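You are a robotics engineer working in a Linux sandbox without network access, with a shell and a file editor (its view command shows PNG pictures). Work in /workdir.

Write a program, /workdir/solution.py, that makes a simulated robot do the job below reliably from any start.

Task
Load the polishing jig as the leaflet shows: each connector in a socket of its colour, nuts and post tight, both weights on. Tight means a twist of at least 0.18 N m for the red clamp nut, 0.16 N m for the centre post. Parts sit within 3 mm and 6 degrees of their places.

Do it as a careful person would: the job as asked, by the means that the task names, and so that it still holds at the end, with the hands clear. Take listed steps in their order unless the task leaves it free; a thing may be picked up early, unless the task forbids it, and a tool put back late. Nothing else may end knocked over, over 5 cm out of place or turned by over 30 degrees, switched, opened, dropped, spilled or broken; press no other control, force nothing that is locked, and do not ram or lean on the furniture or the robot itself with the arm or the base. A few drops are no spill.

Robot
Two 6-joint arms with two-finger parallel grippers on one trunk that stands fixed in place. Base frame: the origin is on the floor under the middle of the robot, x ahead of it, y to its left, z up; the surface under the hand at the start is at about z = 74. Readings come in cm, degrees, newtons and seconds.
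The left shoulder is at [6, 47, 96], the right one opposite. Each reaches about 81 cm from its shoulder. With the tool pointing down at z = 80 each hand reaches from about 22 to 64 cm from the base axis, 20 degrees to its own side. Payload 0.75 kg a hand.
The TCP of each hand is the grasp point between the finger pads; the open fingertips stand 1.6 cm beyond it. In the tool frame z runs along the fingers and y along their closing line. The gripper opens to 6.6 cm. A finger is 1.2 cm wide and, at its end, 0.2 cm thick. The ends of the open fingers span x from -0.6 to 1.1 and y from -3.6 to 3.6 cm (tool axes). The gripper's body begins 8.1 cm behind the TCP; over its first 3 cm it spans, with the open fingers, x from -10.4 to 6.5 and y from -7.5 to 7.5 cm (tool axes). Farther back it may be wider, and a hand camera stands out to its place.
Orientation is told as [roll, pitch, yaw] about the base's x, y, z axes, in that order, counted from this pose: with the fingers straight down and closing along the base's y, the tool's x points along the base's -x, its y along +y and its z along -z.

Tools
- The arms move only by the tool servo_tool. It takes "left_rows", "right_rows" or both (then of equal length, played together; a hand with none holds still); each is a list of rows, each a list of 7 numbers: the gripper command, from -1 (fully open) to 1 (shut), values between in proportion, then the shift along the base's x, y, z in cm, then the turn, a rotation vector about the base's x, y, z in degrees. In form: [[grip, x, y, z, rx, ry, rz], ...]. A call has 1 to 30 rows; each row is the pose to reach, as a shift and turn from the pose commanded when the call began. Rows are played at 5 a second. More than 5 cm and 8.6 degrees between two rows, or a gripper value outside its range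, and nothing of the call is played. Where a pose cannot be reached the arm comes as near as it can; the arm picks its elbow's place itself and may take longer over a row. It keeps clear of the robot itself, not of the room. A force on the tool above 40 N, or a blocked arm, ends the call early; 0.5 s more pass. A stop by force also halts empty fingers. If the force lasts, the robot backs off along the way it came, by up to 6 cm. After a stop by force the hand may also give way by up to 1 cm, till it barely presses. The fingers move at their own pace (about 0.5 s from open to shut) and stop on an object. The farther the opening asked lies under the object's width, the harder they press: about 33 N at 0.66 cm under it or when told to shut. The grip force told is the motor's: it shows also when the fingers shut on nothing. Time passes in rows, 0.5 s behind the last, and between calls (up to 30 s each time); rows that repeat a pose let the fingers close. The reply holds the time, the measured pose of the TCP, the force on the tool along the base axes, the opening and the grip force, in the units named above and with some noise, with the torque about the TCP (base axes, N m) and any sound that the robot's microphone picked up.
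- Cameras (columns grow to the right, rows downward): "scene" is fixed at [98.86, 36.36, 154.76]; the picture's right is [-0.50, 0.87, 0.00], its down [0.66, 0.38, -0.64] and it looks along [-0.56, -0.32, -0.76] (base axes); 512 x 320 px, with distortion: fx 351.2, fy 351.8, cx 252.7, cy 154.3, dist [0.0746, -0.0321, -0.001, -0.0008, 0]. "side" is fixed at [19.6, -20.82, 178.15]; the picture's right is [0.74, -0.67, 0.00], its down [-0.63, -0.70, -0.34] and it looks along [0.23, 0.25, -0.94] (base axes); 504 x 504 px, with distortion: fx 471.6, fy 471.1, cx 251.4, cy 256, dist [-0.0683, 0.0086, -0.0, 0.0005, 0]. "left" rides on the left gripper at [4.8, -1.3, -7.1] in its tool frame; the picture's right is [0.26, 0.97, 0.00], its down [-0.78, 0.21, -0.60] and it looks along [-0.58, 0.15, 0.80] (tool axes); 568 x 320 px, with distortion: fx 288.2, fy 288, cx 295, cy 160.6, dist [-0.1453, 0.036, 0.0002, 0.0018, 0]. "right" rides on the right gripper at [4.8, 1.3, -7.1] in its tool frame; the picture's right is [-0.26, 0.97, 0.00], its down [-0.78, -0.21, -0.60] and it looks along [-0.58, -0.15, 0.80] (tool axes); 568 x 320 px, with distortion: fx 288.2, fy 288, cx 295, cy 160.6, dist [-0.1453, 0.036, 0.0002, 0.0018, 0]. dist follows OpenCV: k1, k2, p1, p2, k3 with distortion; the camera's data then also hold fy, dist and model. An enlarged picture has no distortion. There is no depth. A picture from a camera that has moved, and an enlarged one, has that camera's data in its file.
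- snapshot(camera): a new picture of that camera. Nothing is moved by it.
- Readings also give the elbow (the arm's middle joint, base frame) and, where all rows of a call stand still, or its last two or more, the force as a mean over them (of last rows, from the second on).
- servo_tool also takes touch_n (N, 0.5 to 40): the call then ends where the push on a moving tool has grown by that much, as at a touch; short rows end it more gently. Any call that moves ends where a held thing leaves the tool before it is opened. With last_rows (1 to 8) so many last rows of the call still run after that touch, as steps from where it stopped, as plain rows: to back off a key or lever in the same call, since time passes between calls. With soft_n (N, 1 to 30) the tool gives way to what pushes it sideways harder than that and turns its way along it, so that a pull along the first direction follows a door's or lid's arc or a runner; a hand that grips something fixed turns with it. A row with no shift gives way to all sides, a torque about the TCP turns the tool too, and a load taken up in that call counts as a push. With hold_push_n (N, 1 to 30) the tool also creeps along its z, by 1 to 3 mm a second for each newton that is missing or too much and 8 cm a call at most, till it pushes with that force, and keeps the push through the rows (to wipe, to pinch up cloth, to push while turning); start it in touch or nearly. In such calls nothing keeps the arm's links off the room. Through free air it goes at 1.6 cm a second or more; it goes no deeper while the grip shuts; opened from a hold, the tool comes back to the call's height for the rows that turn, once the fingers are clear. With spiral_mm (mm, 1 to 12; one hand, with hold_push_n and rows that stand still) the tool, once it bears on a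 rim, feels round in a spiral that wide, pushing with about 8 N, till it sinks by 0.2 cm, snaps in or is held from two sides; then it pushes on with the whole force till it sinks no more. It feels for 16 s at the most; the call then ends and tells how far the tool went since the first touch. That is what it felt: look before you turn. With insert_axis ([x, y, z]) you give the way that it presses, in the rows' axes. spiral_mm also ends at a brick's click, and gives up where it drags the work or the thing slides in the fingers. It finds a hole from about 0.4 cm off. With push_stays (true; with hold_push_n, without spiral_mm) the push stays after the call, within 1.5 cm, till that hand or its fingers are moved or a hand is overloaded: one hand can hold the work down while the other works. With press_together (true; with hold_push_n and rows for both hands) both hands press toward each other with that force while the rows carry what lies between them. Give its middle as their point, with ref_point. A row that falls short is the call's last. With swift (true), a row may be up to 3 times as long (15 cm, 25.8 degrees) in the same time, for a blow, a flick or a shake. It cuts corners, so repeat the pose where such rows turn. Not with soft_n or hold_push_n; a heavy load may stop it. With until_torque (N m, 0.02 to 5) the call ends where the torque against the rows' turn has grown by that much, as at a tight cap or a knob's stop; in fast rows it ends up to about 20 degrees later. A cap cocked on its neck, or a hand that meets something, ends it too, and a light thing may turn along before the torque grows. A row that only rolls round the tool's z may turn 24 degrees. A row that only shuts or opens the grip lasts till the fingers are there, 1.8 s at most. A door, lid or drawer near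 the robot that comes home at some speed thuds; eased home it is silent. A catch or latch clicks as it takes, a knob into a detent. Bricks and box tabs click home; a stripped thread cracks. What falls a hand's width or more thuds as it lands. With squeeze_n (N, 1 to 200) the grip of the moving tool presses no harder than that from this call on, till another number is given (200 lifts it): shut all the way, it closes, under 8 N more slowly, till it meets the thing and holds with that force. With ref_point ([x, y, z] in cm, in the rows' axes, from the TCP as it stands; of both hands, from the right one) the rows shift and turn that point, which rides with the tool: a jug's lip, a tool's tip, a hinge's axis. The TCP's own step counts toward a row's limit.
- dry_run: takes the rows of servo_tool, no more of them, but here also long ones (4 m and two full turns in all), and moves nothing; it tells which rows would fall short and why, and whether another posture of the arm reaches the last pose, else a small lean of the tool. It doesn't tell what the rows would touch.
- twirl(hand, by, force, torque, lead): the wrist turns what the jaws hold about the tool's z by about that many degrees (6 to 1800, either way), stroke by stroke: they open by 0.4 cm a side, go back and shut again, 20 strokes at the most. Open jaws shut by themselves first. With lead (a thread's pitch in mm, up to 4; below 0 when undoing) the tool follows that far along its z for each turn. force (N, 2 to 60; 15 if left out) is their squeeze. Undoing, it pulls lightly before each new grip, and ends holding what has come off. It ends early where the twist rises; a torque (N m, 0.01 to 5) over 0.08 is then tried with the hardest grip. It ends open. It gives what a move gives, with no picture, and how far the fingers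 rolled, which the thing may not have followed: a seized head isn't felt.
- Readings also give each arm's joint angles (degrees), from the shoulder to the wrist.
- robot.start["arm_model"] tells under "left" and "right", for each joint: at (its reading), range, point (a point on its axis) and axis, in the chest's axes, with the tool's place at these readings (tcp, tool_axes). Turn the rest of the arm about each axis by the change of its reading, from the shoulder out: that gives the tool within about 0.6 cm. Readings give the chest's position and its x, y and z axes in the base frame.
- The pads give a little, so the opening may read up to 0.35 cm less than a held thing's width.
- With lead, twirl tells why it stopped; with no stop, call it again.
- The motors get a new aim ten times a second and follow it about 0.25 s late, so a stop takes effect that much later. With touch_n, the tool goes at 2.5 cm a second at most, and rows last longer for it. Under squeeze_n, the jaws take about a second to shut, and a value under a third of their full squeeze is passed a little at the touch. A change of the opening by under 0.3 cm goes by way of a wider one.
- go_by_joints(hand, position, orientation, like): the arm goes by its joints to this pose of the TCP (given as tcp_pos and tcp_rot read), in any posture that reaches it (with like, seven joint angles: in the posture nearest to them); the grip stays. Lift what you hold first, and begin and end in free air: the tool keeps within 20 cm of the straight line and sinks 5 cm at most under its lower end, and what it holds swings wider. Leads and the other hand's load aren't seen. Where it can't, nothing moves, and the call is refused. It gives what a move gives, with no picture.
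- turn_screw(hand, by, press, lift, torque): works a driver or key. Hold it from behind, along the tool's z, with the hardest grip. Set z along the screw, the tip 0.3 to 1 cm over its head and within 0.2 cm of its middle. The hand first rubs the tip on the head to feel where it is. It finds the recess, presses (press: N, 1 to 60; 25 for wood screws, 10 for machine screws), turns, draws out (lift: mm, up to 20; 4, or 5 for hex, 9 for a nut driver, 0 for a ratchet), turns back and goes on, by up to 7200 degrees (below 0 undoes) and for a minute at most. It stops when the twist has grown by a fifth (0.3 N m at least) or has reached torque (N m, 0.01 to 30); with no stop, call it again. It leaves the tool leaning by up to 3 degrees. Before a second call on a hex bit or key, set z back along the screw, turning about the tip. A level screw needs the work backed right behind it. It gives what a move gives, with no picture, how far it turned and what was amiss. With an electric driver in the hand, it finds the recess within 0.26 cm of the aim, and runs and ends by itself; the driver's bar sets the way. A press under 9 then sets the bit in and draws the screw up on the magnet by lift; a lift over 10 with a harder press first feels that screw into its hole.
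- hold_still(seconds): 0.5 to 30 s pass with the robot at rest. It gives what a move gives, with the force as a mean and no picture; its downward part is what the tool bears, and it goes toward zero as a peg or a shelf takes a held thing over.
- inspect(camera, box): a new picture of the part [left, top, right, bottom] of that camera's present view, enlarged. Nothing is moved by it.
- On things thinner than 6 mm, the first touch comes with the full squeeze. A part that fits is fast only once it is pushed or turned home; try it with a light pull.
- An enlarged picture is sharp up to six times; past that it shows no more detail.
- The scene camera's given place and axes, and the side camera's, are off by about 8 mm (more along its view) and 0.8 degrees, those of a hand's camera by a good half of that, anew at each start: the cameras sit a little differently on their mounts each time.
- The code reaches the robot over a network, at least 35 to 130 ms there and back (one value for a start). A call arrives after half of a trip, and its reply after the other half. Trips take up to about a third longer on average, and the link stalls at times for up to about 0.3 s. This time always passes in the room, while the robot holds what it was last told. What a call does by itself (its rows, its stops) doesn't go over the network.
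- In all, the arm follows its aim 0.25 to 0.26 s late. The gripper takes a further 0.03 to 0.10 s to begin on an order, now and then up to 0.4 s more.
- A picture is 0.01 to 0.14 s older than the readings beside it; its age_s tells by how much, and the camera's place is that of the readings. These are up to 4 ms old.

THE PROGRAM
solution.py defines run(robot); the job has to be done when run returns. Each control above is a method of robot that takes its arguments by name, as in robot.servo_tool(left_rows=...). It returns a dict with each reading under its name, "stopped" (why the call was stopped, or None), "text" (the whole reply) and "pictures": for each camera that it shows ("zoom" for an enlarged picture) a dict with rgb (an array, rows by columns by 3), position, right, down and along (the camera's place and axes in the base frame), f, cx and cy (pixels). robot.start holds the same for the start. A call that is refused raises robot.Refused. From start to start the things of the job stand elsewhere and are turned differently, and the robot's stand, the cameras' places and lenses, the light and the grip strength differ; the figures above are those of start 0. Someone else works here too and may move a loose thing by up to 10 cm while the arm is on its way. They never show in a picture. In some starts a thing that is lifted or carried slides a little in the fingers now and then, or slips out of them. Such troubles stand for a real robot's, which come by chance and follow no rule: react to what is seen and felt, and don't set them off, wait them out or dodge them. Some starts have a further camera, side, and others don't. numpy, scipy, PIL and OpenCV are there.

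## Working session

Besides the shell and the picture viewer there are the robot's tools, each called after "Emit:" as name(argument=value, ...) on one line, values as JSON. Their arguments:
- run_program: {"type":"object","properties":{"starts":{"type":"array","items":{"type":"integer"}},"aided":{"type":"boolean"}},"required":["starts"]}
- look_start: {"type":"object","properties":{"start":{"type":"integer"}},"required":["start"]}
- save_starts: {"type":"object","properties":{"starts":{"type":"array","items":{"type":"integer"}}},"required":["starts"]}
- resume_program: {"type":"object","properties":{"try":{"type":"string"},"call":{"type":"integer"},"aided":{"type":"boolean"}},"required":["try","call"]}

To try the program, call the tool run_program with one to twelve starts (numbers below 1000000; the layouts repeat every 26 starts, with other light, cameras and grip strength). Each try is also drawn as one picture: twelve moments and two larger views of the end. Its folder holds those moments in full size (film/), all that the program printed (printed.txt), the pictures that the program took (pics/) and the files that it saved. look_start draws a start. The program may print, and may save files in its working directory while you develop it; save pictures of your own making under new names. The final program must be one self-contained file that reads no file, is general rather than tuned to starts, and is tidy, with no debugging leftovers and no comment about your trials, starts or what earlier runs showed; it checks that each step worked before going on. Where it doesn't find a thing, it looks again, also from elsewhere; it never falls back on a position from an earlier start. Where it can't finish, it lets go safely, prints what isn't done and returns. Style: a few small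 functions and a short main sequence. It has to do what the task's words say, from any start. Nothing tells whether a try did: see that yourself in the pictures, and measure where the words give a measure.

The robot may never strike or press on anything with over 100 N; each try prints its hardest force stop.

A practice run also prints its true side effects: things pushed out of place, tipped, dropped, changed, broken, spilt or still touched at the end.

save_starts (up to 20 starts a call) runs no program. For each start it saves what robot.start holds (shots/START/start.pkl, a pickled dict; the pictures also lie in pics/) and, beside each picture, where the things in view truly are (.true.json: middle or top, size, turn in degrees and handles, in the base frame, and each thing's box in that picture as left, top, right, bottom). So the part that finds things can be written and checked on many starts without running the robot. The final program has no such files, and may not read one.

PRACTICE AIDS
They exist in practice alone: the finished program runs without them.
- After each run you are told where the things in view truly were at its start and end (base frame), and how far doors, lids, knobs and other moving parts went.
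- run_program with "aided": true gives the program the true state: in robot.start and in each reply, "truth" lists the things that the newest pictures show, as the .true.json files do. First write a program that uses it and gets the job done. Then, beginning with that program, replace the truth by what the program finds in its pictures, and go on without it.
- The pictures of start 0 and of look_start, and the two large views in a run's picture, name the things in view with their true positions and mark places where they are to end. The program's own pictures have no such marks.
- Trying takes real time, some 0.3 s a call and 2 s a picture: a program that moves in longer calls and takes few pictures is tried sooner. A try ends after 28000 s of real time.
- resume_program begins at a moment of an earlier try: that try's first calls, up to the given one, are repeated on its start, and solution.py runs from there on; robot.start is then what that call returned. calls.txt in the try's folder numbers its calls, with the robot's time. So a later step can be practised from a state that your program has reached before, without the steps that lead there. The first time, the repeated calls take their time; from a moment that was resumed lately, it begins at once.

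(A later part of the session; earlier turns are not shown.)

View /workdir/tmp/m.png

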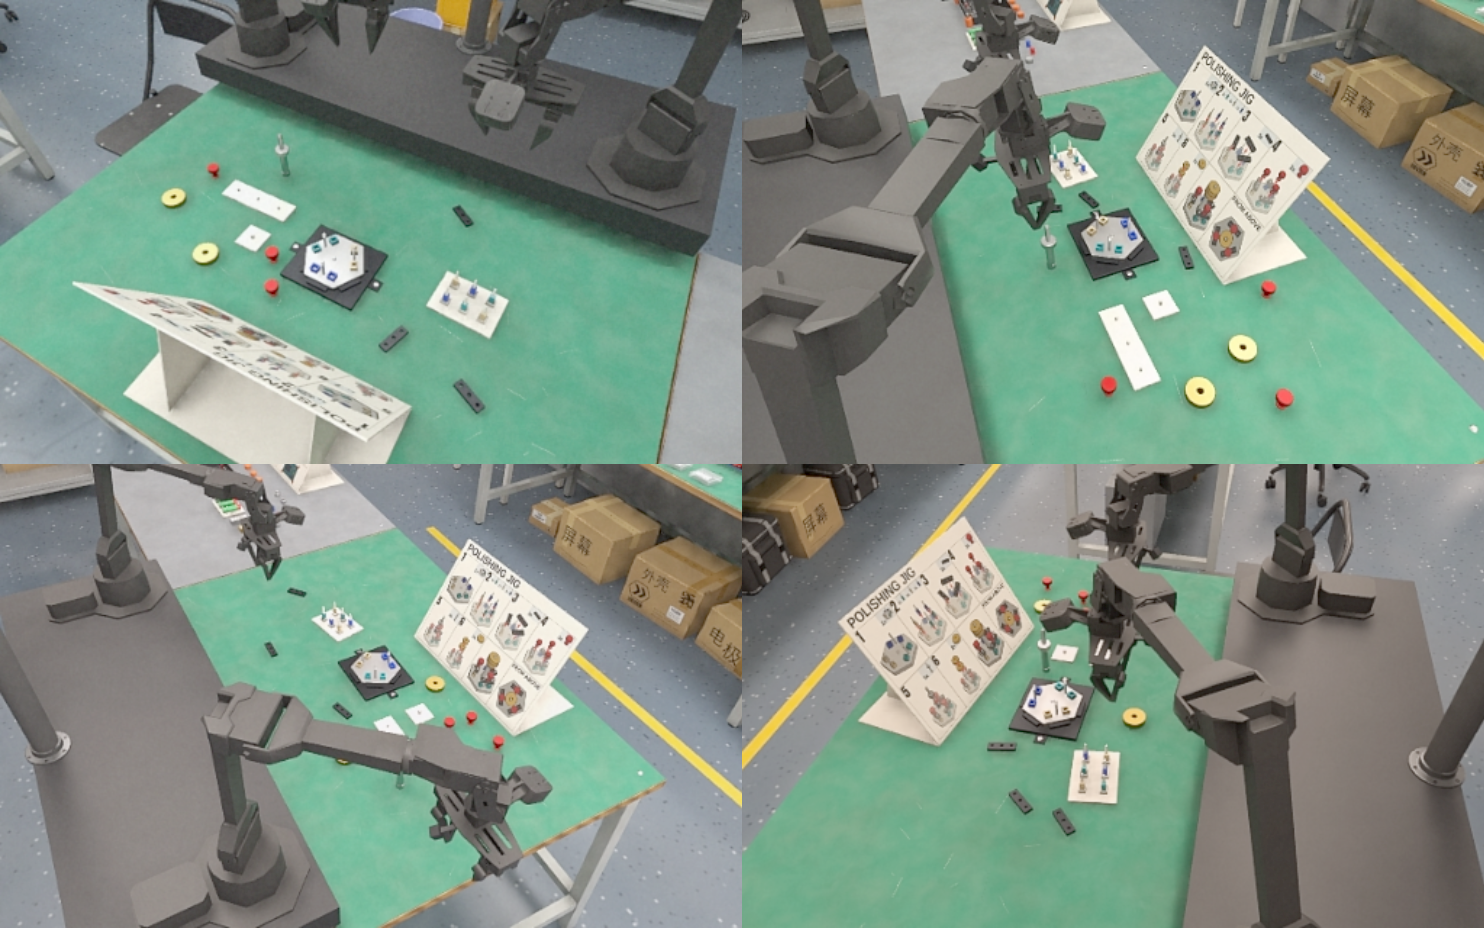

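```bash
cd /workdir && ls && wc -l src/*.py dev/*.py && cat src/a_geo.py src/b_models.py
```

```text
__pycache__
dev
mk.sh
pics
ranges.py
runs
sheet.py
shots
solution.py
src
start0
tmp
  175 src/a_geo.py
  103 src/b_models.py
  181 src/c_vision.py
  135 src/d_arm.py
   87 src/e_eye.py
   57 dev/base0.py
   29 dev/calib.py
   24 dev/e1.py
   42 dev/e2.py
   32 dev/e3.py
   20 dev/e4.py
   50 dev/e5.py
   28 dev/e6.py
   14 dev/e7.py
   29 dev/e8.py
   13 dev/env.py
   20 dev/env0.py
   32 dev/hook.py
   18 dev/kin.py
   52 dev/models0.py
   14 dev/mont.py
   21 dev/plot.py
    4 dev/show.py
    8 dev/viz.py
   45 dev/x0.py
 1233 total
"""Loads the polishing jig: connectors, clamp bars, nuts, centre post, ring weights.

Lengths are in cm, angles in degrees; poses are 4 x 4 matrices in the base frame.
"""
from functools import cache
from itertools import product

import cv2
import numpy as np
from scipy.spatial import ConvexHull
from scipy.spatial.transform import Rotation

TABLE = 74.0
UP = np.array([0.0, 0.0, 1.0])


# ---------------------------------------------------------------- poses

def pose(place=(0, 0, 0), turn=(0, 0, 0)):
    """The pose at a place, turned by a rotation vector."""
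    T = np.eye(4)
    T[:3, :3] = cv2.Rodrigues(np.radians(np.asarray(turn, float)))[0]
    T[:3, 3] = place
    return T


def spin(axis, angle):
    """Turns about axis 0, 1 or 2, for one angle or an array of them."""
    a = np.radians(angle)
    i, j = (axis + 1) % 3, (axis + 2) % 3
    T = np.broadcast_to(np.eye(4), np.shape(a) + (4, 4)).copy()
    T[..., i, i] = T[..., j, j] = np.cos(a)
    T[..., j, i], T[..., i, j] = np.sin(a), -np.sin(a)
    return T


def inv(T):
    return np.linalg.inv(T)


def norm(v):
    return np.linalg.norm(v, axis=-1)


def unit(v):
    return v / (norm(v)[..., None] + 1e-12)


def carry(T, points):
    return np.asarray(points, float) @ T[:3, :3].T + T[:3, 3]


def raised(T, height):
    return pose(UP * height) @ T


def nudge(T, step):
    """T shifted by step[:3] and turned about its own origin by step[3:], both along the base's axes."""
    out = pose(turn=step[3:]) @ T
    out[:3, 3] = T[:3, 3] + step[:3]
    return out


def gap(A, B):
    """The step that nudges B into A."""
    turn = Rotation.from_matrix(A[..., :3, :3] @ np.swapaxes(B[..., :3, :3], -1, -2)).as_rotvec(degrees=True)
    return np.concatenate([A[..., :3, 3] - B[..., :3, 3], turn], axis=-1)


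def lever(arm):
    """Maps a small step about one point to the same step about a point that far from it."""
    M = np.eye(6)
    M[:3, 3:] = np.radians(np.cross(np.eye(3), arm).T)
    return M


def spread(*sigmas):
    return np.diag(np.square(np.array(sigmas, float)))


def tilt_of(T):
    return np.degrees(np.arccos(np.clip(T[..., 2, 2], -1, 1)))


# ---------------------------------------------------------------- shapes

class Shape:
    """Convex solids with colours, and points along the edges that a camera can find."""

    def __init__(self, pitch=0.12):
        self.pitch = pitch
        self.planes, self.firsts, self.colours = np.zeros((0, 4)), [], np.zeros((0, 3))
        self.edges, self.rounds, self.skin = np.zeros((0, 7)), [], np.zeros((0, 3))

    def along(self, a, b, pitch):
        count = int(np.ceil(norm(b - a) / pitch))
        return a + np.outer((np.arange(count) + 0.5) / count, b - a)

    def outline(self, corners, drawn=False):
        """Edges through the corners; drawn ones lie flat on a face, as the rims of holes do."""
        corners = np.asarray(corners, float)
        for a, b in zip(corners, corners[1:]):
            points = self.along(a, b, self.pitch)
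            self.edges = np.r_[self.edges, np.c_[points, np.tile(np.r_[unit(b - a), drawn], (len(points), 1))]]
        return self

    def circle(self, x, y, z, radius, drawn=False):
        a = np.linspace(0, 2 * np.pi, max(int(2 * np.pi * radius / self.pitch), 16), endpoint=False)
        c, s, o = np.cos(a), np.sin(a), np.zeros(len(a))
        self.edges = np.r_[self.edges, np.c_[x + radius * c, y + radius * s, z + o, -s, c, o, o + drawn]]
        return self

    def solid(self, corners, colour, edged=True):
        corners = np.asarray(corners, float)
        hull = ConvexHull(corners)
        planes = hull.equations[np.unique(hull.equations.round(4) + 0.0, axis=0, return_index=True)[1]]
        self.firsts.append(len(self.planes))
        self.planes = np.r_[self.planes, planes]
        self.colours = np.r_[self.colours, np.tile(colour, (len(planes), 1))]
        for i, k in product(range(len(hull.simplices)), range(3)):
            j = hull.neighbors[i, k]
            bend = hull.equations[i, :3] @ hull.equations[j, :3]
            if i < j and bend < 0.99:
                a, b = corners[np.delete(hull.simplices[i], k)]
                self.skin = np.r_[self.skin, [a, b], self.along(a, b, max(0.4, 2 * self.pitch))]
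                if edged:
                    self.outline([a, b])
        self.skin = np.unique(self.skin.round(2), axis=0)
        return self

    def box(self, size, z0, colour, at=np.eye(4), edged=True):
        x, y, z = size
        return self.solid(carry(at, list(product((-x / 2, x / 2), (-y / 2, y / 2), (z0, z0 + z)))), colour, edged)

    def round(self, r0, z0, r1, z1, colour, x=0.0, y=0.0, rims=(True, True), sides=True):
        """A cylinder or cone that stands along z."""
        a = np.linspace(0, 2 * np.pi, 12 if max(r0, r1) < 0.7 else 20, endpoint=False)
        ends = ((r0, z0), (r1, z1))
        self.solid([(x + r * np.cos(t), y + r * np.sin(t), z) for r, z in ends for t in a], colour, False)
        for (r, z), rim in zip(ends, rims):
            if rim:
                self.circle(x, y, z, r)
        if sides:
            self.rounds.append((x, y, r0, z0, r1, z1))
        return self

    def contour(self, eye):
        """Edge points (place, direction, drawn) as seen from eye, with the flanks of round parts."""
        found = [self.edges]
        for x, y, r0, z0, r1, z1 in self.rounds:
            far = np.hypot(eye[0] - x, eye[1] - y)
            radius = r0 + (r1 - r0) * (eye[2] - z0) / (z1 - z0)
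            if far > abs(radius) * 1.1:
                for side in (-1, 1):
                    t = np.arctan2(eye[1] - y, eye[0] - x) + side * np.arccos(radius / far)
                    a, b = (np.array([x + r * np.cos(t), y + r * np.sin(t), z]) for r, z in ((r0, z0), (r1, z1)))
                    points = self.along(a, b, self.pitch)
                    found.append(np.c_[points, np.tile(np.r_[unit(b - a), 0], (len(points), 1))])
        return np.concatenate(found)

    def cast(self, eye, rays):
        """For each ray from eye: how far along it the shape is met (inf for never), and on which plane."""
        slope = (rays @ self.planes[:, :3].T).astype(np.float32)
        slope[slope == 0] = 1e-9
        t = -(self.planes @ np.r_[eye, 1]).astype(np.float32) / slope
        entering = np.where(slope < 0, t, -np.inf)
        enter = np.maximum.reduceat(entering, self.firsts, axis=1)
        leave = np.minimum.reduceat(np.where(slope > 0, t, np.inf), self.firsts, axis=1)
        depth = np.where((enter < leave) & (leave > 0), enter, np.inf).min(axis=1)
        return depth, (entering == depth[:, None]).argmax(axis=1)

    def clearance(self, points):
        """How far each point lies outside the shape, at least (negative inside)."""
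        beyond = points @ self.planes[:, :3].T + self.planes[:, 3]
        return np.maximum.reduceat(beyond, self.firsts, axis=-1).min(axis=-1)


# ---------------------------------------------------------------- the things of the job

GREEN, WHITE, GREY = np.array([0.2, 0.5, 0.35]), np.array([0.85, 0.85, 0.83]), np.array([0.75, 0.76, 0.74])
BLACK, RED, GOLD = np.array([0.14, 0.14, 0.15]), np.array([0.85, 0.1, 0.1]), np.array([0.9, 0.75, 0.3])
MIRROR = np.full(3, np.nan)
PLASTIC = {"blue": np.array([0.15, 0.22, 0.8]), "beige": np.array([0.85, 0.73, 0.5]),
           "teal": np.array([0.1, 0.62, 0.62])}

PLATE_TOP = TABLE + 2.2
STATIONS = {colour: spin(2, 120 * k) @ pose((3.8, 0, 0)) @ spin(2, 90) for k, colour in enumerate(PLASTIC)}
SOCKETS = [pose((x, 0, 0)) for x in (-1.9, 1.9)]
HOLDERS = [pose((x, y, 0.6)) for x, y in product((-3.6, 0, 3.6), (-2, 2))]


def rectangle(x, y, z):
    return np.array([(-x, -y, z), (x, -y, z), (x, y, z), (-x, y, z), (-x, -y, z)]) * [0.5, 0.5, 1]


def jig_shape():
    """The plate in its nest; the origin is the middle of its top, with the blue station along x."""
    rim = [carry(spin(2, a), (6.4, 0, 0)) for a in range(30, 391, 60)]
    shape = Shape(0.15).solid([p - UP * z for p in rim[:6] for z in (0, 1.2)], WHITE, False).outline(rim)
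    shape.box((15, 15, 1), -2.2, BLACK, edged=False).box((2.4, 19.6, 0.7), -2.2, BLACK, edged=False)
    for colour, station in STATIONS.items():
        for socket in SOCKETS:
            shape.box((1.57, 1.41, 1.1), 0, PLASTIC[colour], station @ socket)
            shape.outline(carry(station @ socket, rectangle(1.19, 1.03, 1.1)), drawn=True)
        x, y = station[:2, 3]
        shape.round(0.28, 0, 0.28, 3.78, MIRROR, x, y, (False, False)).circle(x, y, 3.87, 0.2, drawn=True)
    return shape.round(0.39, 0, 0.39, 0.42, MIRROR, rims=(False, False))


def rack_shape():
    shape = Shape(0.15).box((12.3, 8.9, 0.6), 0, WHITE)
    for holder in HOLDERS:
        shape.box((1.62, 1.45, 0.8), 0, WHITE * 0.9, holder)
    return shape


def connector_shape(colour):
    return Shape(0.07).box((0.97, 0.8, 2.48), 0, colour).round(0.32, 2.48, 0.16, 4.6, GREY, rims=(False, True))


def bar_shape():
    shape = Shape(0.1).box((5.6, 1.8, 0.8), 0, BLACK)
    for (x, radius), z in product(((-1.9, 0.345), (0, 0.375), (1.9, 0.345)), (0, 0.8)):
        shape.circle(x, 0, z, radius, drawn=True)
    return shape


def nut_shape():
    shape = Shape(0.09).round(0.79, 0.02, 0.79, 0.22, RED).round(0.54, 0.22, 0.54, 1.87, RED, rims=(False, False))
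    return shape.round(1.28, 1.87, 1.28, 2.8, RED).round(1.28, 2.8, 1.2, 2.9, RED, rims=(False, True), sides=False)


def post_shape():
    shape = Shape(0.14).round(0.85, 0, 0.85, 0.85, MIRROR).round(0.79, 0.85, 0.79, 6.7, MIRROR, rims=(False, False))
    shape.round(1.48, 6.7, 1.48, 7.58, MIRROR, rims=(True, False))
    shape.round(1.48, 7.58, 1.37, 7.68, WHITE, rims=(False, True), sides=False)
    shape.round(0.49, 7.68, 0.49, 11.25, MIRROR, rims=(False, False))
    return shape.round(0.49, 11.25, 0.3, 11.6, MIRROR, rims=(False, True), sides=False)


def weight_shape():
    shape = Shape(0.14).round(2.39, 0.06, 2.39, 1.32, MIRROR, rims=(True, False))
    shape.round(2.39, 1.32, 2.33, 1.4, GOLD, rims=(False, True), sides=False)
    return shape.circle(0, 0, 1.4, 0.61, drawn=True).circle(0, 0, 0, 0.61, drawn=True)


JIG, RACK = jig_shape(), rack_shape()
SHAPES = {"bar": bar_shape(), "nut": nut_shape(), "post": post_shape(), "weight": weight_shape(),
          **{name: connector_shape(colour) for name, colour in PLASTIC.items()}}


# ---------------------------------------------------------------- the gripper, in its tool frame

OPEN = 6.6
TIP = np.array([0.34, 0, 1.55])


@cache
def jaws(opening):
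    """Both fingers at an opening, which is best rounded to a tenth of a millimetre."""
    tip = np.array([(x, y, TIP[2]) for x in (-0.17, 0.85) for y in (0, 0.16)])
    root = np.array([(-2.35, 0.605, -5.65), (-2.35, 3.0, -5.65), (1.97, 0.437, -3.65), (1.97, 2.27, -3.65)])
    slide = np.array([(x, y, z) for y in (0.5, 2.7)
                      for x, z in ((-2.4, -7.5), (-2.4, -5.6), (2, -3.65), (3.05, -4.8), (3.05, -5.8), (2, -7.5))])
    shape = Shape(0.08)
    for side in (-1, 1):
        ends, starts, carriage = ((part + (0, opening / 2, 0)) * (1, side, 1) for part in (tip, root, slide))
        shape.solid(np.r_[ends, starts], BLACK, False).solid(carriage, BLACK, False).outline(ends[[0, 2, 3, 1]])
        for k in (0, 2, 3):
            shape.outline([ends[k], ends[k] + (starts[k] - ends[k]) * 3.5 / (ends[k, 2] - starts[k, 2])])
    return shape


def palm_shape(side):
    """Rail, wrist and both cameras."""
    shape = Shape(0.3).box((4.4, 15, 3.2), -10.6, BLACK, edged=False).box((6.5, 7, 13), -23, BLACK, edged=False)
    shape.box((5, 4.6, 4.4), -13.8, BLACK, pose((-7.9, 0, 0)), False)
    return shape.box((4.6, 2.2, 2.2), -8.8, BLACK, pose((4.3, 1.4 * side, 0)), False)
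```

```bash
cd /workdir && cat src/c_vision.py src/d_arm.py
```

```text
# ---------------------------------------------------------------- pictures

SHADE = 0.5


class View:
    """An undistorted picture with the pose of its camera (x right, y down, z along)."""

    def __init__(self, picture, T=None):
        self.rgb = picture["rgb"].astype(np.float32) / 255
        self.f, self.centre = picture["f"], np.array([picture["cx"], picture["cy"]])
        self.size = np.array(self.rgb.shape[1::-1])
        self.T = camera_pose(picture) if T is None else T
        self.blurs = {}

    def project(self, points):
        local = carry(inv(self.T), points)
        return self.centre + self.f * local[..., :2] / np.maximum(local[..., 2:], 0.1)

    def rays(self, pixels):
        flat = (np.asarray(pixels, float) - self.centre) / self.f
        return np.concatenate([flat, np.ones_like(flat[..., :1])], axis=-1) @ self.T[:3, :3].T

    def on_level(self, pixels, z):
        rays = self.rays(pixels)
        return self.T[:3, 3] + rays * ((z - self.T[2, 3]) / np.minimum(rays[..., 2:], -1e-3))

    def holds(self, pixels, margin=3):
        return ((pixels > margin) & (pixels < self.size - 1 - margin)).all(axis=-1)

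    def colours(self, pixels, blur):
        """Colours at a two-dimensional array of pixels."""
        if blur not in self.blurs:
            self.blurs[blur] = cv2.GaussianBlur(self.rgb, (0, 0), blur)
        return cv2.remap(self.blurs[blur], pixels.astype(np.float32), None, cv2.INTER_LINEAR,
                         borderMode=cv2.BORDER_REPLICATE)


def camera_pose(picture):
    T = pose(picture["position"])
    T[:3, :3] = Rotation.from_matrix(np.c_[picture["right"], picture["down"], picture["along"]]).as_matrix()
    return T


def render(view, bodies, pixels):
    """Depth, expected colour and index of the body (-1 for the table) at these pixels."""
    rays, eye = view.rays(pixels), view.T[:3, 3]
    depth, colour, which = np.full(len(rays), np.inf), np.tile(GREEN, (len(rays), 1)), np.full(len(rays), -1)
    for index, (shape, T) in enumerate(bodies):
        low, high = shape.skin.min(axis=0), shape.skin.max(axis=0)
        near = np.flatnonzero(norm(np.cross(unit(rays), carry(T, (low + high) / 2) - eye)) < norm(high - low) / 2)
        if len(near):
            far, plane = shape.cast(carry(inv(T), eye), rays[near] @ T[:3, :3])
            front = far < depth[near]
            near, plane = near[front], plane[front]
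            light = 0.55 + 0.45 * np.clip(shape.planes[plane, :3] @ T[2, :3], -0.4, 1)
            depth[near], colour[near], which[near] = far[front], shape.colours[plane] * light[:, None], index
    return depth, colour, which


class Edges:
    """The edge points of a shape that a view should show, and the step in colour expected across each."""

    def __init__(self, view, shape, T, others, most=500):
        found = shape.contour(carry(inv(T), view.T[:3, 3]))
        world = carry(T, found[:, :3])
        pixels = view.project(world)
        tangent = view.project(world + 0.01 * found[:, 3:6] @ T[:3, :3].T) - pixels
        depth = carry(inv(view.T), world)[:, 2]
        keep = np.flatnonzero(view.holds(pixels) & (depth > 2) & (norm(tangent) * depth / view.f > 0.002))
        if len(keep) > 3 * most:
            keep = keep[np.linspace(0, len(keep) - 1, 3 * most).astype(int)]
        bodies = [(shape, T)] + list(others)
        keep = keep[render(view, bodies, pixels[keep])[0] > depth[keep] - 0.08]
        normal = unit(tangent[keep]) @ [[0, 1], [-1, 0]]
        reach = np.maximum(1.5, 0.05 * view.f / depth[keep])[:, None]
        sides = [render(view, bodies, pixels[keep] + side * reach * normal) for side in (-1, 1)]
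        step = sides[1][1] - sides[0][1]
        drawn = found[keep, 6] > 0
        good = (drawn | ~(norm(step) < 0.04)) & np.all([(s[2] < 1) | (s[0] > depth[keep]) for s in sides], axis=0)
        self.blind = (drawn | np.isnan(step[:, 0]))[good]
        before, after = (np.nan_to_num(side[1][good]) for side in sides)
        self.steps = np.stack([unit(after - before), 0.85 * unit(after - SHADE * before),
                               0.85 * unit(SHADE * after - before)], axis=-1).astype(np.float32)
        self.points, self.normal = found[keep[good], :3], normal[good]

    def jacobian(self, view, T):
        """Pixels of the points, and how far each moves (right, down) for a small step of the pose."""
        world = carry(T, self.points)
        local = carry(inv(view.T), world)
        axes = view.T[:3, :3].T
        by_shift = (axes[:2] - (local[:, :2] / local[:, 2:])[:, :, None] * axes[2]) * (view.f / local[:, 2:, None])
        by_turn = np.radians(np.cross((world - T[:3, 3])[:, None], by_shift))
        return view.project(world), np.concatenate([by_shift, by_turn], axis=2)

    def match(self, steps, some=slice(None)):
        """How well steps in colour (point, sample, channel) agree with the expected ones."""
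        size = np.sqrt(np.einsum("psc,psc->ps", steps, steps)) + 1e-6
        along = np.maximum((steps @ self.steps[some]).max(axis=-1), 0)
        return np.where(self.blind[some, None], 0.7 * size, along * along / size)

    def seek(self, view, pixels, reach):
        """Offset along its normal of the likeliest edge near each point, and how strong that edge is."""
        stride = max(reach / 10, 0.5)
        offsets = np.arange(-12, 13) * stride
        line = pixels[:, None] + offsets[:, None] * self.normal[:, None]
        aside = 1.2 * (self.normal @ [[0, 1], [-1, 0]])[:, None]
        colours = sum(view.colours(line + k * aside, max(0.7, round(stride * 0.7, 1))) for k in (-1, 0, 1)) / 3
        score = self.match(colours[:, 4:] - colours[:, :-4])
        peak = (score[:, 1:-1] >= score[:, :-2]) & (score[:, 1:-1] >= score[:, 2:])
        best = (peak * np.sqrt(score[:, 1:-1]) * np.exp(-0.7 * (offsets[3:-3] / reach) ** 2)).argmax(axis=1)
        a, b, c = (score[np.arange(len(score)), best + k] for k in range(3))
        shift = np.clip(0.5 * (a - c) / np.minimum(a - 2 * b + c, -1e-6), -0.5, 0.5)
        return offsets[best + 3] + shift * stride, b * peak.any(axis=1)


class Fit:
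    """A shape's pose as one view shows it: T, what the edges tell of it (info), and the share found (score)."""

    def __init__(self, view, shape, guess, doubt, others=(), start=None, reaches=(12, 8, 5, 3, 2)):
        self.T, self.info, self.score, self.count = guess if start is None else start, np.zeros((6, 6)), 0.0, 0
        prior = inv(doubt + 1e-8 * np.eye(6))
        for reach in reaches:
            edges = Edges(view, shape, self.T, others)
            if len(edges.points) < 12:
                self.score = 0.0
                return
            pixels, moves = edges.jacobian(view, self.T)
            J = np.einsum("pi,pik->pk", edges.normal, moves)
            offset, strength = edges.seek(view, pixels, reach)
            trust = np.clip(strength / 0.08 - 0.2, 0, 1) * min(1, 60 / len(J)) / (0.15 + reach / 8) ** 2
            step, pull = np.zeros(6), prior @ gap(guess, self.T)
            for width in np.array([1, 0.7, 0.5, 0.35, 0.3, 0.3]) * max(reach, 2.5):
                weight = trust / (1 + ((offset - J @ step) / width) ** 2) ** 2
                self.info = J.T @ (weight[:, None] * J)
                step = np.linalg.solve(self.info + prior, J.T @ (weight * offset) + pull)
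            self.T = nudge(self.T, step)
            close = max(1.2, 0.03 * view.f / norm(self.T[:3, 3] - view.T[:3, 3]))
            self.found = (np.abs(offset - J @ step) < close) & (strength > 0.025)
            self.edges, self.count, self.score = edges, len(J), self.found.mean()
        self.doubt = inv(self.info + prior)


def search(view, shape, guess, doubt, others=(), keep=3):
    """Poses within the doubt about a guess at which the picture looks most like the shape."""
    edges = Edges(view, shape, guess, others, 200)
    if len(edges.points) < 12:
        return []
    some = np.linspace(0, len(edges.points) - 1, 110).astype(int)
    pixels, moves = (a[some] for a in edges.jacobian(view, guess))
    normal = edges.normal[some, None]
    root = np.linalg.cholesky(doubt + 1e-8 * np.eye(6))
    moves = moves @ root
    _, sizes, axes = np.linalg.svd(moves.reshape(-1, 6) / np.sqrt(len(some)), full_matrices=False)
    rng = np.random.default_rng(0)
    tries = np.r_[np.zeros((1, 6)), rng.normal(size=(2500, 6))]
    for width in np.clip(sizes[0] / 4, 2, min(12, max(2, np.ptp(pixels, axis=0).min() / 6))) * np.array([1, .7, .5]):
        at = pixels[:, None] + (moves @ tries.T).transpose(0, 2, 1)
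        sides = [view.colours(at + k * max(width, 1.5) * normal, round(max(width * 0.6, 0.7), 1)) for k in (-1, 1)]
        score = np.sqrt(np.minimum(edges.match(sides[1] - sides[0], some), 0.4)).mean(axis=0)
        best = tries[np.argsort(0.002 * (tries ** 2).sum(axis=1) - score)[:40]]
        scatter = rng.normal(size=(1200, 6)) * np.minimum(0.7 * width / (sizes + 1e-6), 0.6)
        tries = np.r_[best, np.repeat(best, 30, axis=0) + scatter @ axes]
    chosen = []
    for one in best:
        if all(norm((one - other) @ axes.T * sizes) > 6 for other in chosen):
            chosen.append(one)
    return [nudge(guess, root @ one) for one in chosen[:keep]]


def find(view, shape, guess, doubt, others=()):
    """The best fit of a shape within the doubt about a guess."""
    best = Fit(view, shape, guess, doubt, others)
    if best.score < 0.85:
        for start in search(view, shape, guess, doubt, others):
            fit = Fit(view, shape, guess, doubt, others, start, (8, 5, 3, 2))
            if fit.score * np.sqrt(fit.count) > best.score * np.sqrt(best.count):
                best = fit
    return best


# ---------------------------------------------------------------- the arms

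class Trouble(Exception):
    """A step did not work."""


DOWN = np.diag([-1.0, 1, -1, 1])
RANGES = np.array([(-120, 120), (-50, 69.3), (14, 160), (-150, 150), (13, 115), (-168, 168)])
SETS = np.array(list(product((0, 1), repeat=6)))
JITTER = np.array([0.07, 0.17, 0.17, 0.03, 0.03, 0.03])
LEARNING = np.array([0.2, 0.5, 0.3, 0.05, 0.1, 0.05])


class Linkage:
    """An arm's geometry. Its errors are six joint offsets, two link lengths, the tool's pose and the foot's."""

    SIGMAS = np.array([1.0, 1.0, 1.0, 2, 2, 2, 0.2, 0.2, 0.12, 0.12, 0.2, 0.3, 0.7, 0.3, 0.7, 0.7, 0.4, 0.5, 0.5, 0.1])

    def __init__(self, side, errors=np.zeros(20)):
        self.errors, self.offsets = errors, errors[:6]
        self.signs = np.array([side, 1, 1, side, 1, side])
        self.upper, self.fore = np.array([5.955, 0, 30 + errors[6]]), 30 + errors[7]
        self.hand = pose((0, 0, 19.97)) @ pose(errors[8:11], errors[11:14])
        self.foot = pose(errors[14:17] + (6, -47 * side, 96), errors[17:])

    def frames(self, joints):
        """The forearm's frame at the wrist, and the tool's."""
        q = np.moveaxis((joints + self.offsets) * self.signs, -1, 0)
        elbow = self.foot @ spin(2, q[0]) @ spin(1, q[1]) @ pose(self.upper) @ spin(1, q[2])
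        wrist = elbow @ pose((0, 0, self.fore)) @ spin(2, q[3])
        return wrist, wrist @ spin(1, q[4]) @ spin(2, q[5]) @ self.hand

    def tool(self, joints):
        return self.frames(joints)[1]

    def joints(self, tool):
        """Joint angles for tool poses; a pose out of reach gives an elbow angle outside its range."""
        T = inv(self.foot) @ tool @ inv(self.hand)
        x, y, z = np.moveaxis(T[..., :3, 3], -1, 0)
        upper, crank = norm(self.upper), np.arctan2(self.upper[0], self.upper[2])
        bend = np.arccos(np.clip((x * x + y * y + z * z - upper ** 2 - self.fore ** 2) / (2 * upper * self.fore), -1, 1))
        rise = np.arctan2(np.hypot(x, y), z) - np.arctan2(self.fore * np.sin(bend), upper + self.fore * np.cos(bend))
        waist, shoulder, elbow = np.degrees([np.arctan2(y, x), rise - crank, bend + crank])
        M = spin(1, -shoulder - elbow) @ spin(2, -waist) @ T
        wrist = np.degrees([np.arctan2(M[..., 1, 2], M[..., 0, 2]), np.arccos(np.clip(M[..., 2, 2], -1, 1)),
                            np.arctan2(M[..., 2, 1], -M[..., 2, 0])])
        return np.stack([waist, shoulder, elbow, *wrist], axis=-1) * self.signs - self.offsets

    def room(self, tool):
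        """How many degrees the joint nearest to a limit has left at these poses."""
        q = self.joints(tool)
        return np.minimum(q - RANGES[:, 0], RANGES[:, 1] - q).min(axis=-1)


class Arm:
    """One arm: what it is told (aim), what it reads (joints), and where its tool truly is."""

    def __init__(self, robot, name):
        self.robot, self.name, self.side = robot, name, 1 if name == "right" else -1
        self.told, self.true = Linkage(self.side), Linkage(self.side)
        self.doubt = spread(*Linkage.SIGMAS)
        self.palm = palm_shape(self.side)
        self.lags = np.array([[-0.13, -1.95, -0.9, -0.1, -0.27, -0.15], [0.15, -0.25, -0.1, 0.1, -0.03, 0.15]])
        self.heading, self.grip = np.zeros(6, int), -1.0
        self.read(robot.start)
        self.aim = self.joints

    def read(self, reply):
        T = pose(reply[self.name + "_tcp_pos"])
        T[:3, :3] = Rotation.from_euler("xyz", reply[self.name + "_tcp_rot"], degrees=True).as_matrix()
        self.joints, self.opening = self.told.joints(T @ DOWN), reply[self.name + "_opening"]
        self.reply = reply

    @property
    def tool(self):
        return self.true.tool(self.joints)

    def swing(self, joints):
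        """Go by the joints, through free air; afterwards the aim is known for sure."""
        T = self.told.tool(joints)
        angles = Rotation.from_matrix((T @ DOWN)[:3, :3]).as_euler("xyz", degrees=True)
        self.read(self.robot.go_by_joints(hand=self.name, position=T[:3, 3].tolist(), orientation=angles.tolist(),
                                          like=np.insert(joints, 2, 0).tolist()))
        self.aim = joints

    def play(self, aims, **options):
        """Send joint aims as rows, with more rows between any two that lie too far apart. Tells what stopped it."""
        rows = []
        for a, b in zip([self.aim, *aims], aims):
            step = gap(self.told.tool(b), self.told.tool(a))
            count = int(max(norm(step[:3]) / 4.2, norm(step[3:]) / 7.5, np.abs(b - a).max() / 12)) + 1
            rows += list(np.linspace(a, b, count + 1)[1:])
        for first in range(0, len(rows), 30):
            some = np.array(rows[first:first + 30])
            steps = gap(self.told.tool(some), self.told.tool(self.aim))
            self.read(self.robot.servo_tool(**{self.name + "_rows": np.insert(steps, 0, self.grip, 1).tolist()}, **options))
            self.aim = self.joints if self.reply["stopped"] else some[-1]
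            if self.reply["stopped"]:
                return self.reply["stopped"]
        return None

    def lag(self, joints, heading):
        """How far the aim must lead each joint to keep it moving down (0) or up (1) its range."""
        lag = self.lags[heading, range(6)]
        lag[1] -= 0.022 * np.clip(joints[1], 0, 45) * (heading[1] == 0)
        return lag

    def follow(self, path, **options):
        """Move through joint angles, one row each, with the aim leading by what friction holds back."""
        aims, last = [], self.joints
        for joints in path:
            moving = np.abs(joints - last) > 0.1
            self.heading = np.where(moving, joints > last, self.heading)
            last = np.where(moving, joints, last)
            aims.append(np.minimum(joints + self.lag(joints, self.heading), RANGES[:, 1] + 0.6))
        return self.play(aims, **options)

    def trim(self, goal, point, slack, learn=True):
        """One small move toward a tool pose, by only those joints whose jitter is worth it."""
        here = self.tool @ point
        moves = gap(self.true.tool(self.joints + 0.01 * np.eye(6)) @ point, here).T / 0.01 / slack[:, None]
        miss = gap(goal @ point, here) / slack
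        A = moves * SETS[:, None]
        steps = np.linalg.solve(A.transpose(0, 2, 1) @ A + 0.05 * np.eye(6), (miss @ A)[..., None])
        best = (norm((A @ steps)[..., 0] - miss) ** 2 + SETS @ (norm(moves.T) * JITTER) ** 2).argmin()
        used, target = SETS[best] > 0, self.joints + steps[best, :, 0]
        self.heading = np.where(used, target > self.joints, self.heading)
        lead = self.lag(target, self.heading)
        aim = np.minimum(target + np.where(used, lead, (lead + self.lag(target, 1 - self.heading)) / 2), RANGES[:, 1] + 0.6)
        self.play([aim + (self.aim - aim) * k for k in ((0.3, 0.08, 0) if np.abs(aim - self.aim).max() > 0.8 else (0,))])
        if learn:
            self.lags[self.heading, range(6)] += LEARNING * used * np.clip(target - self.joints, -0.4, 0.4)
        return used
```

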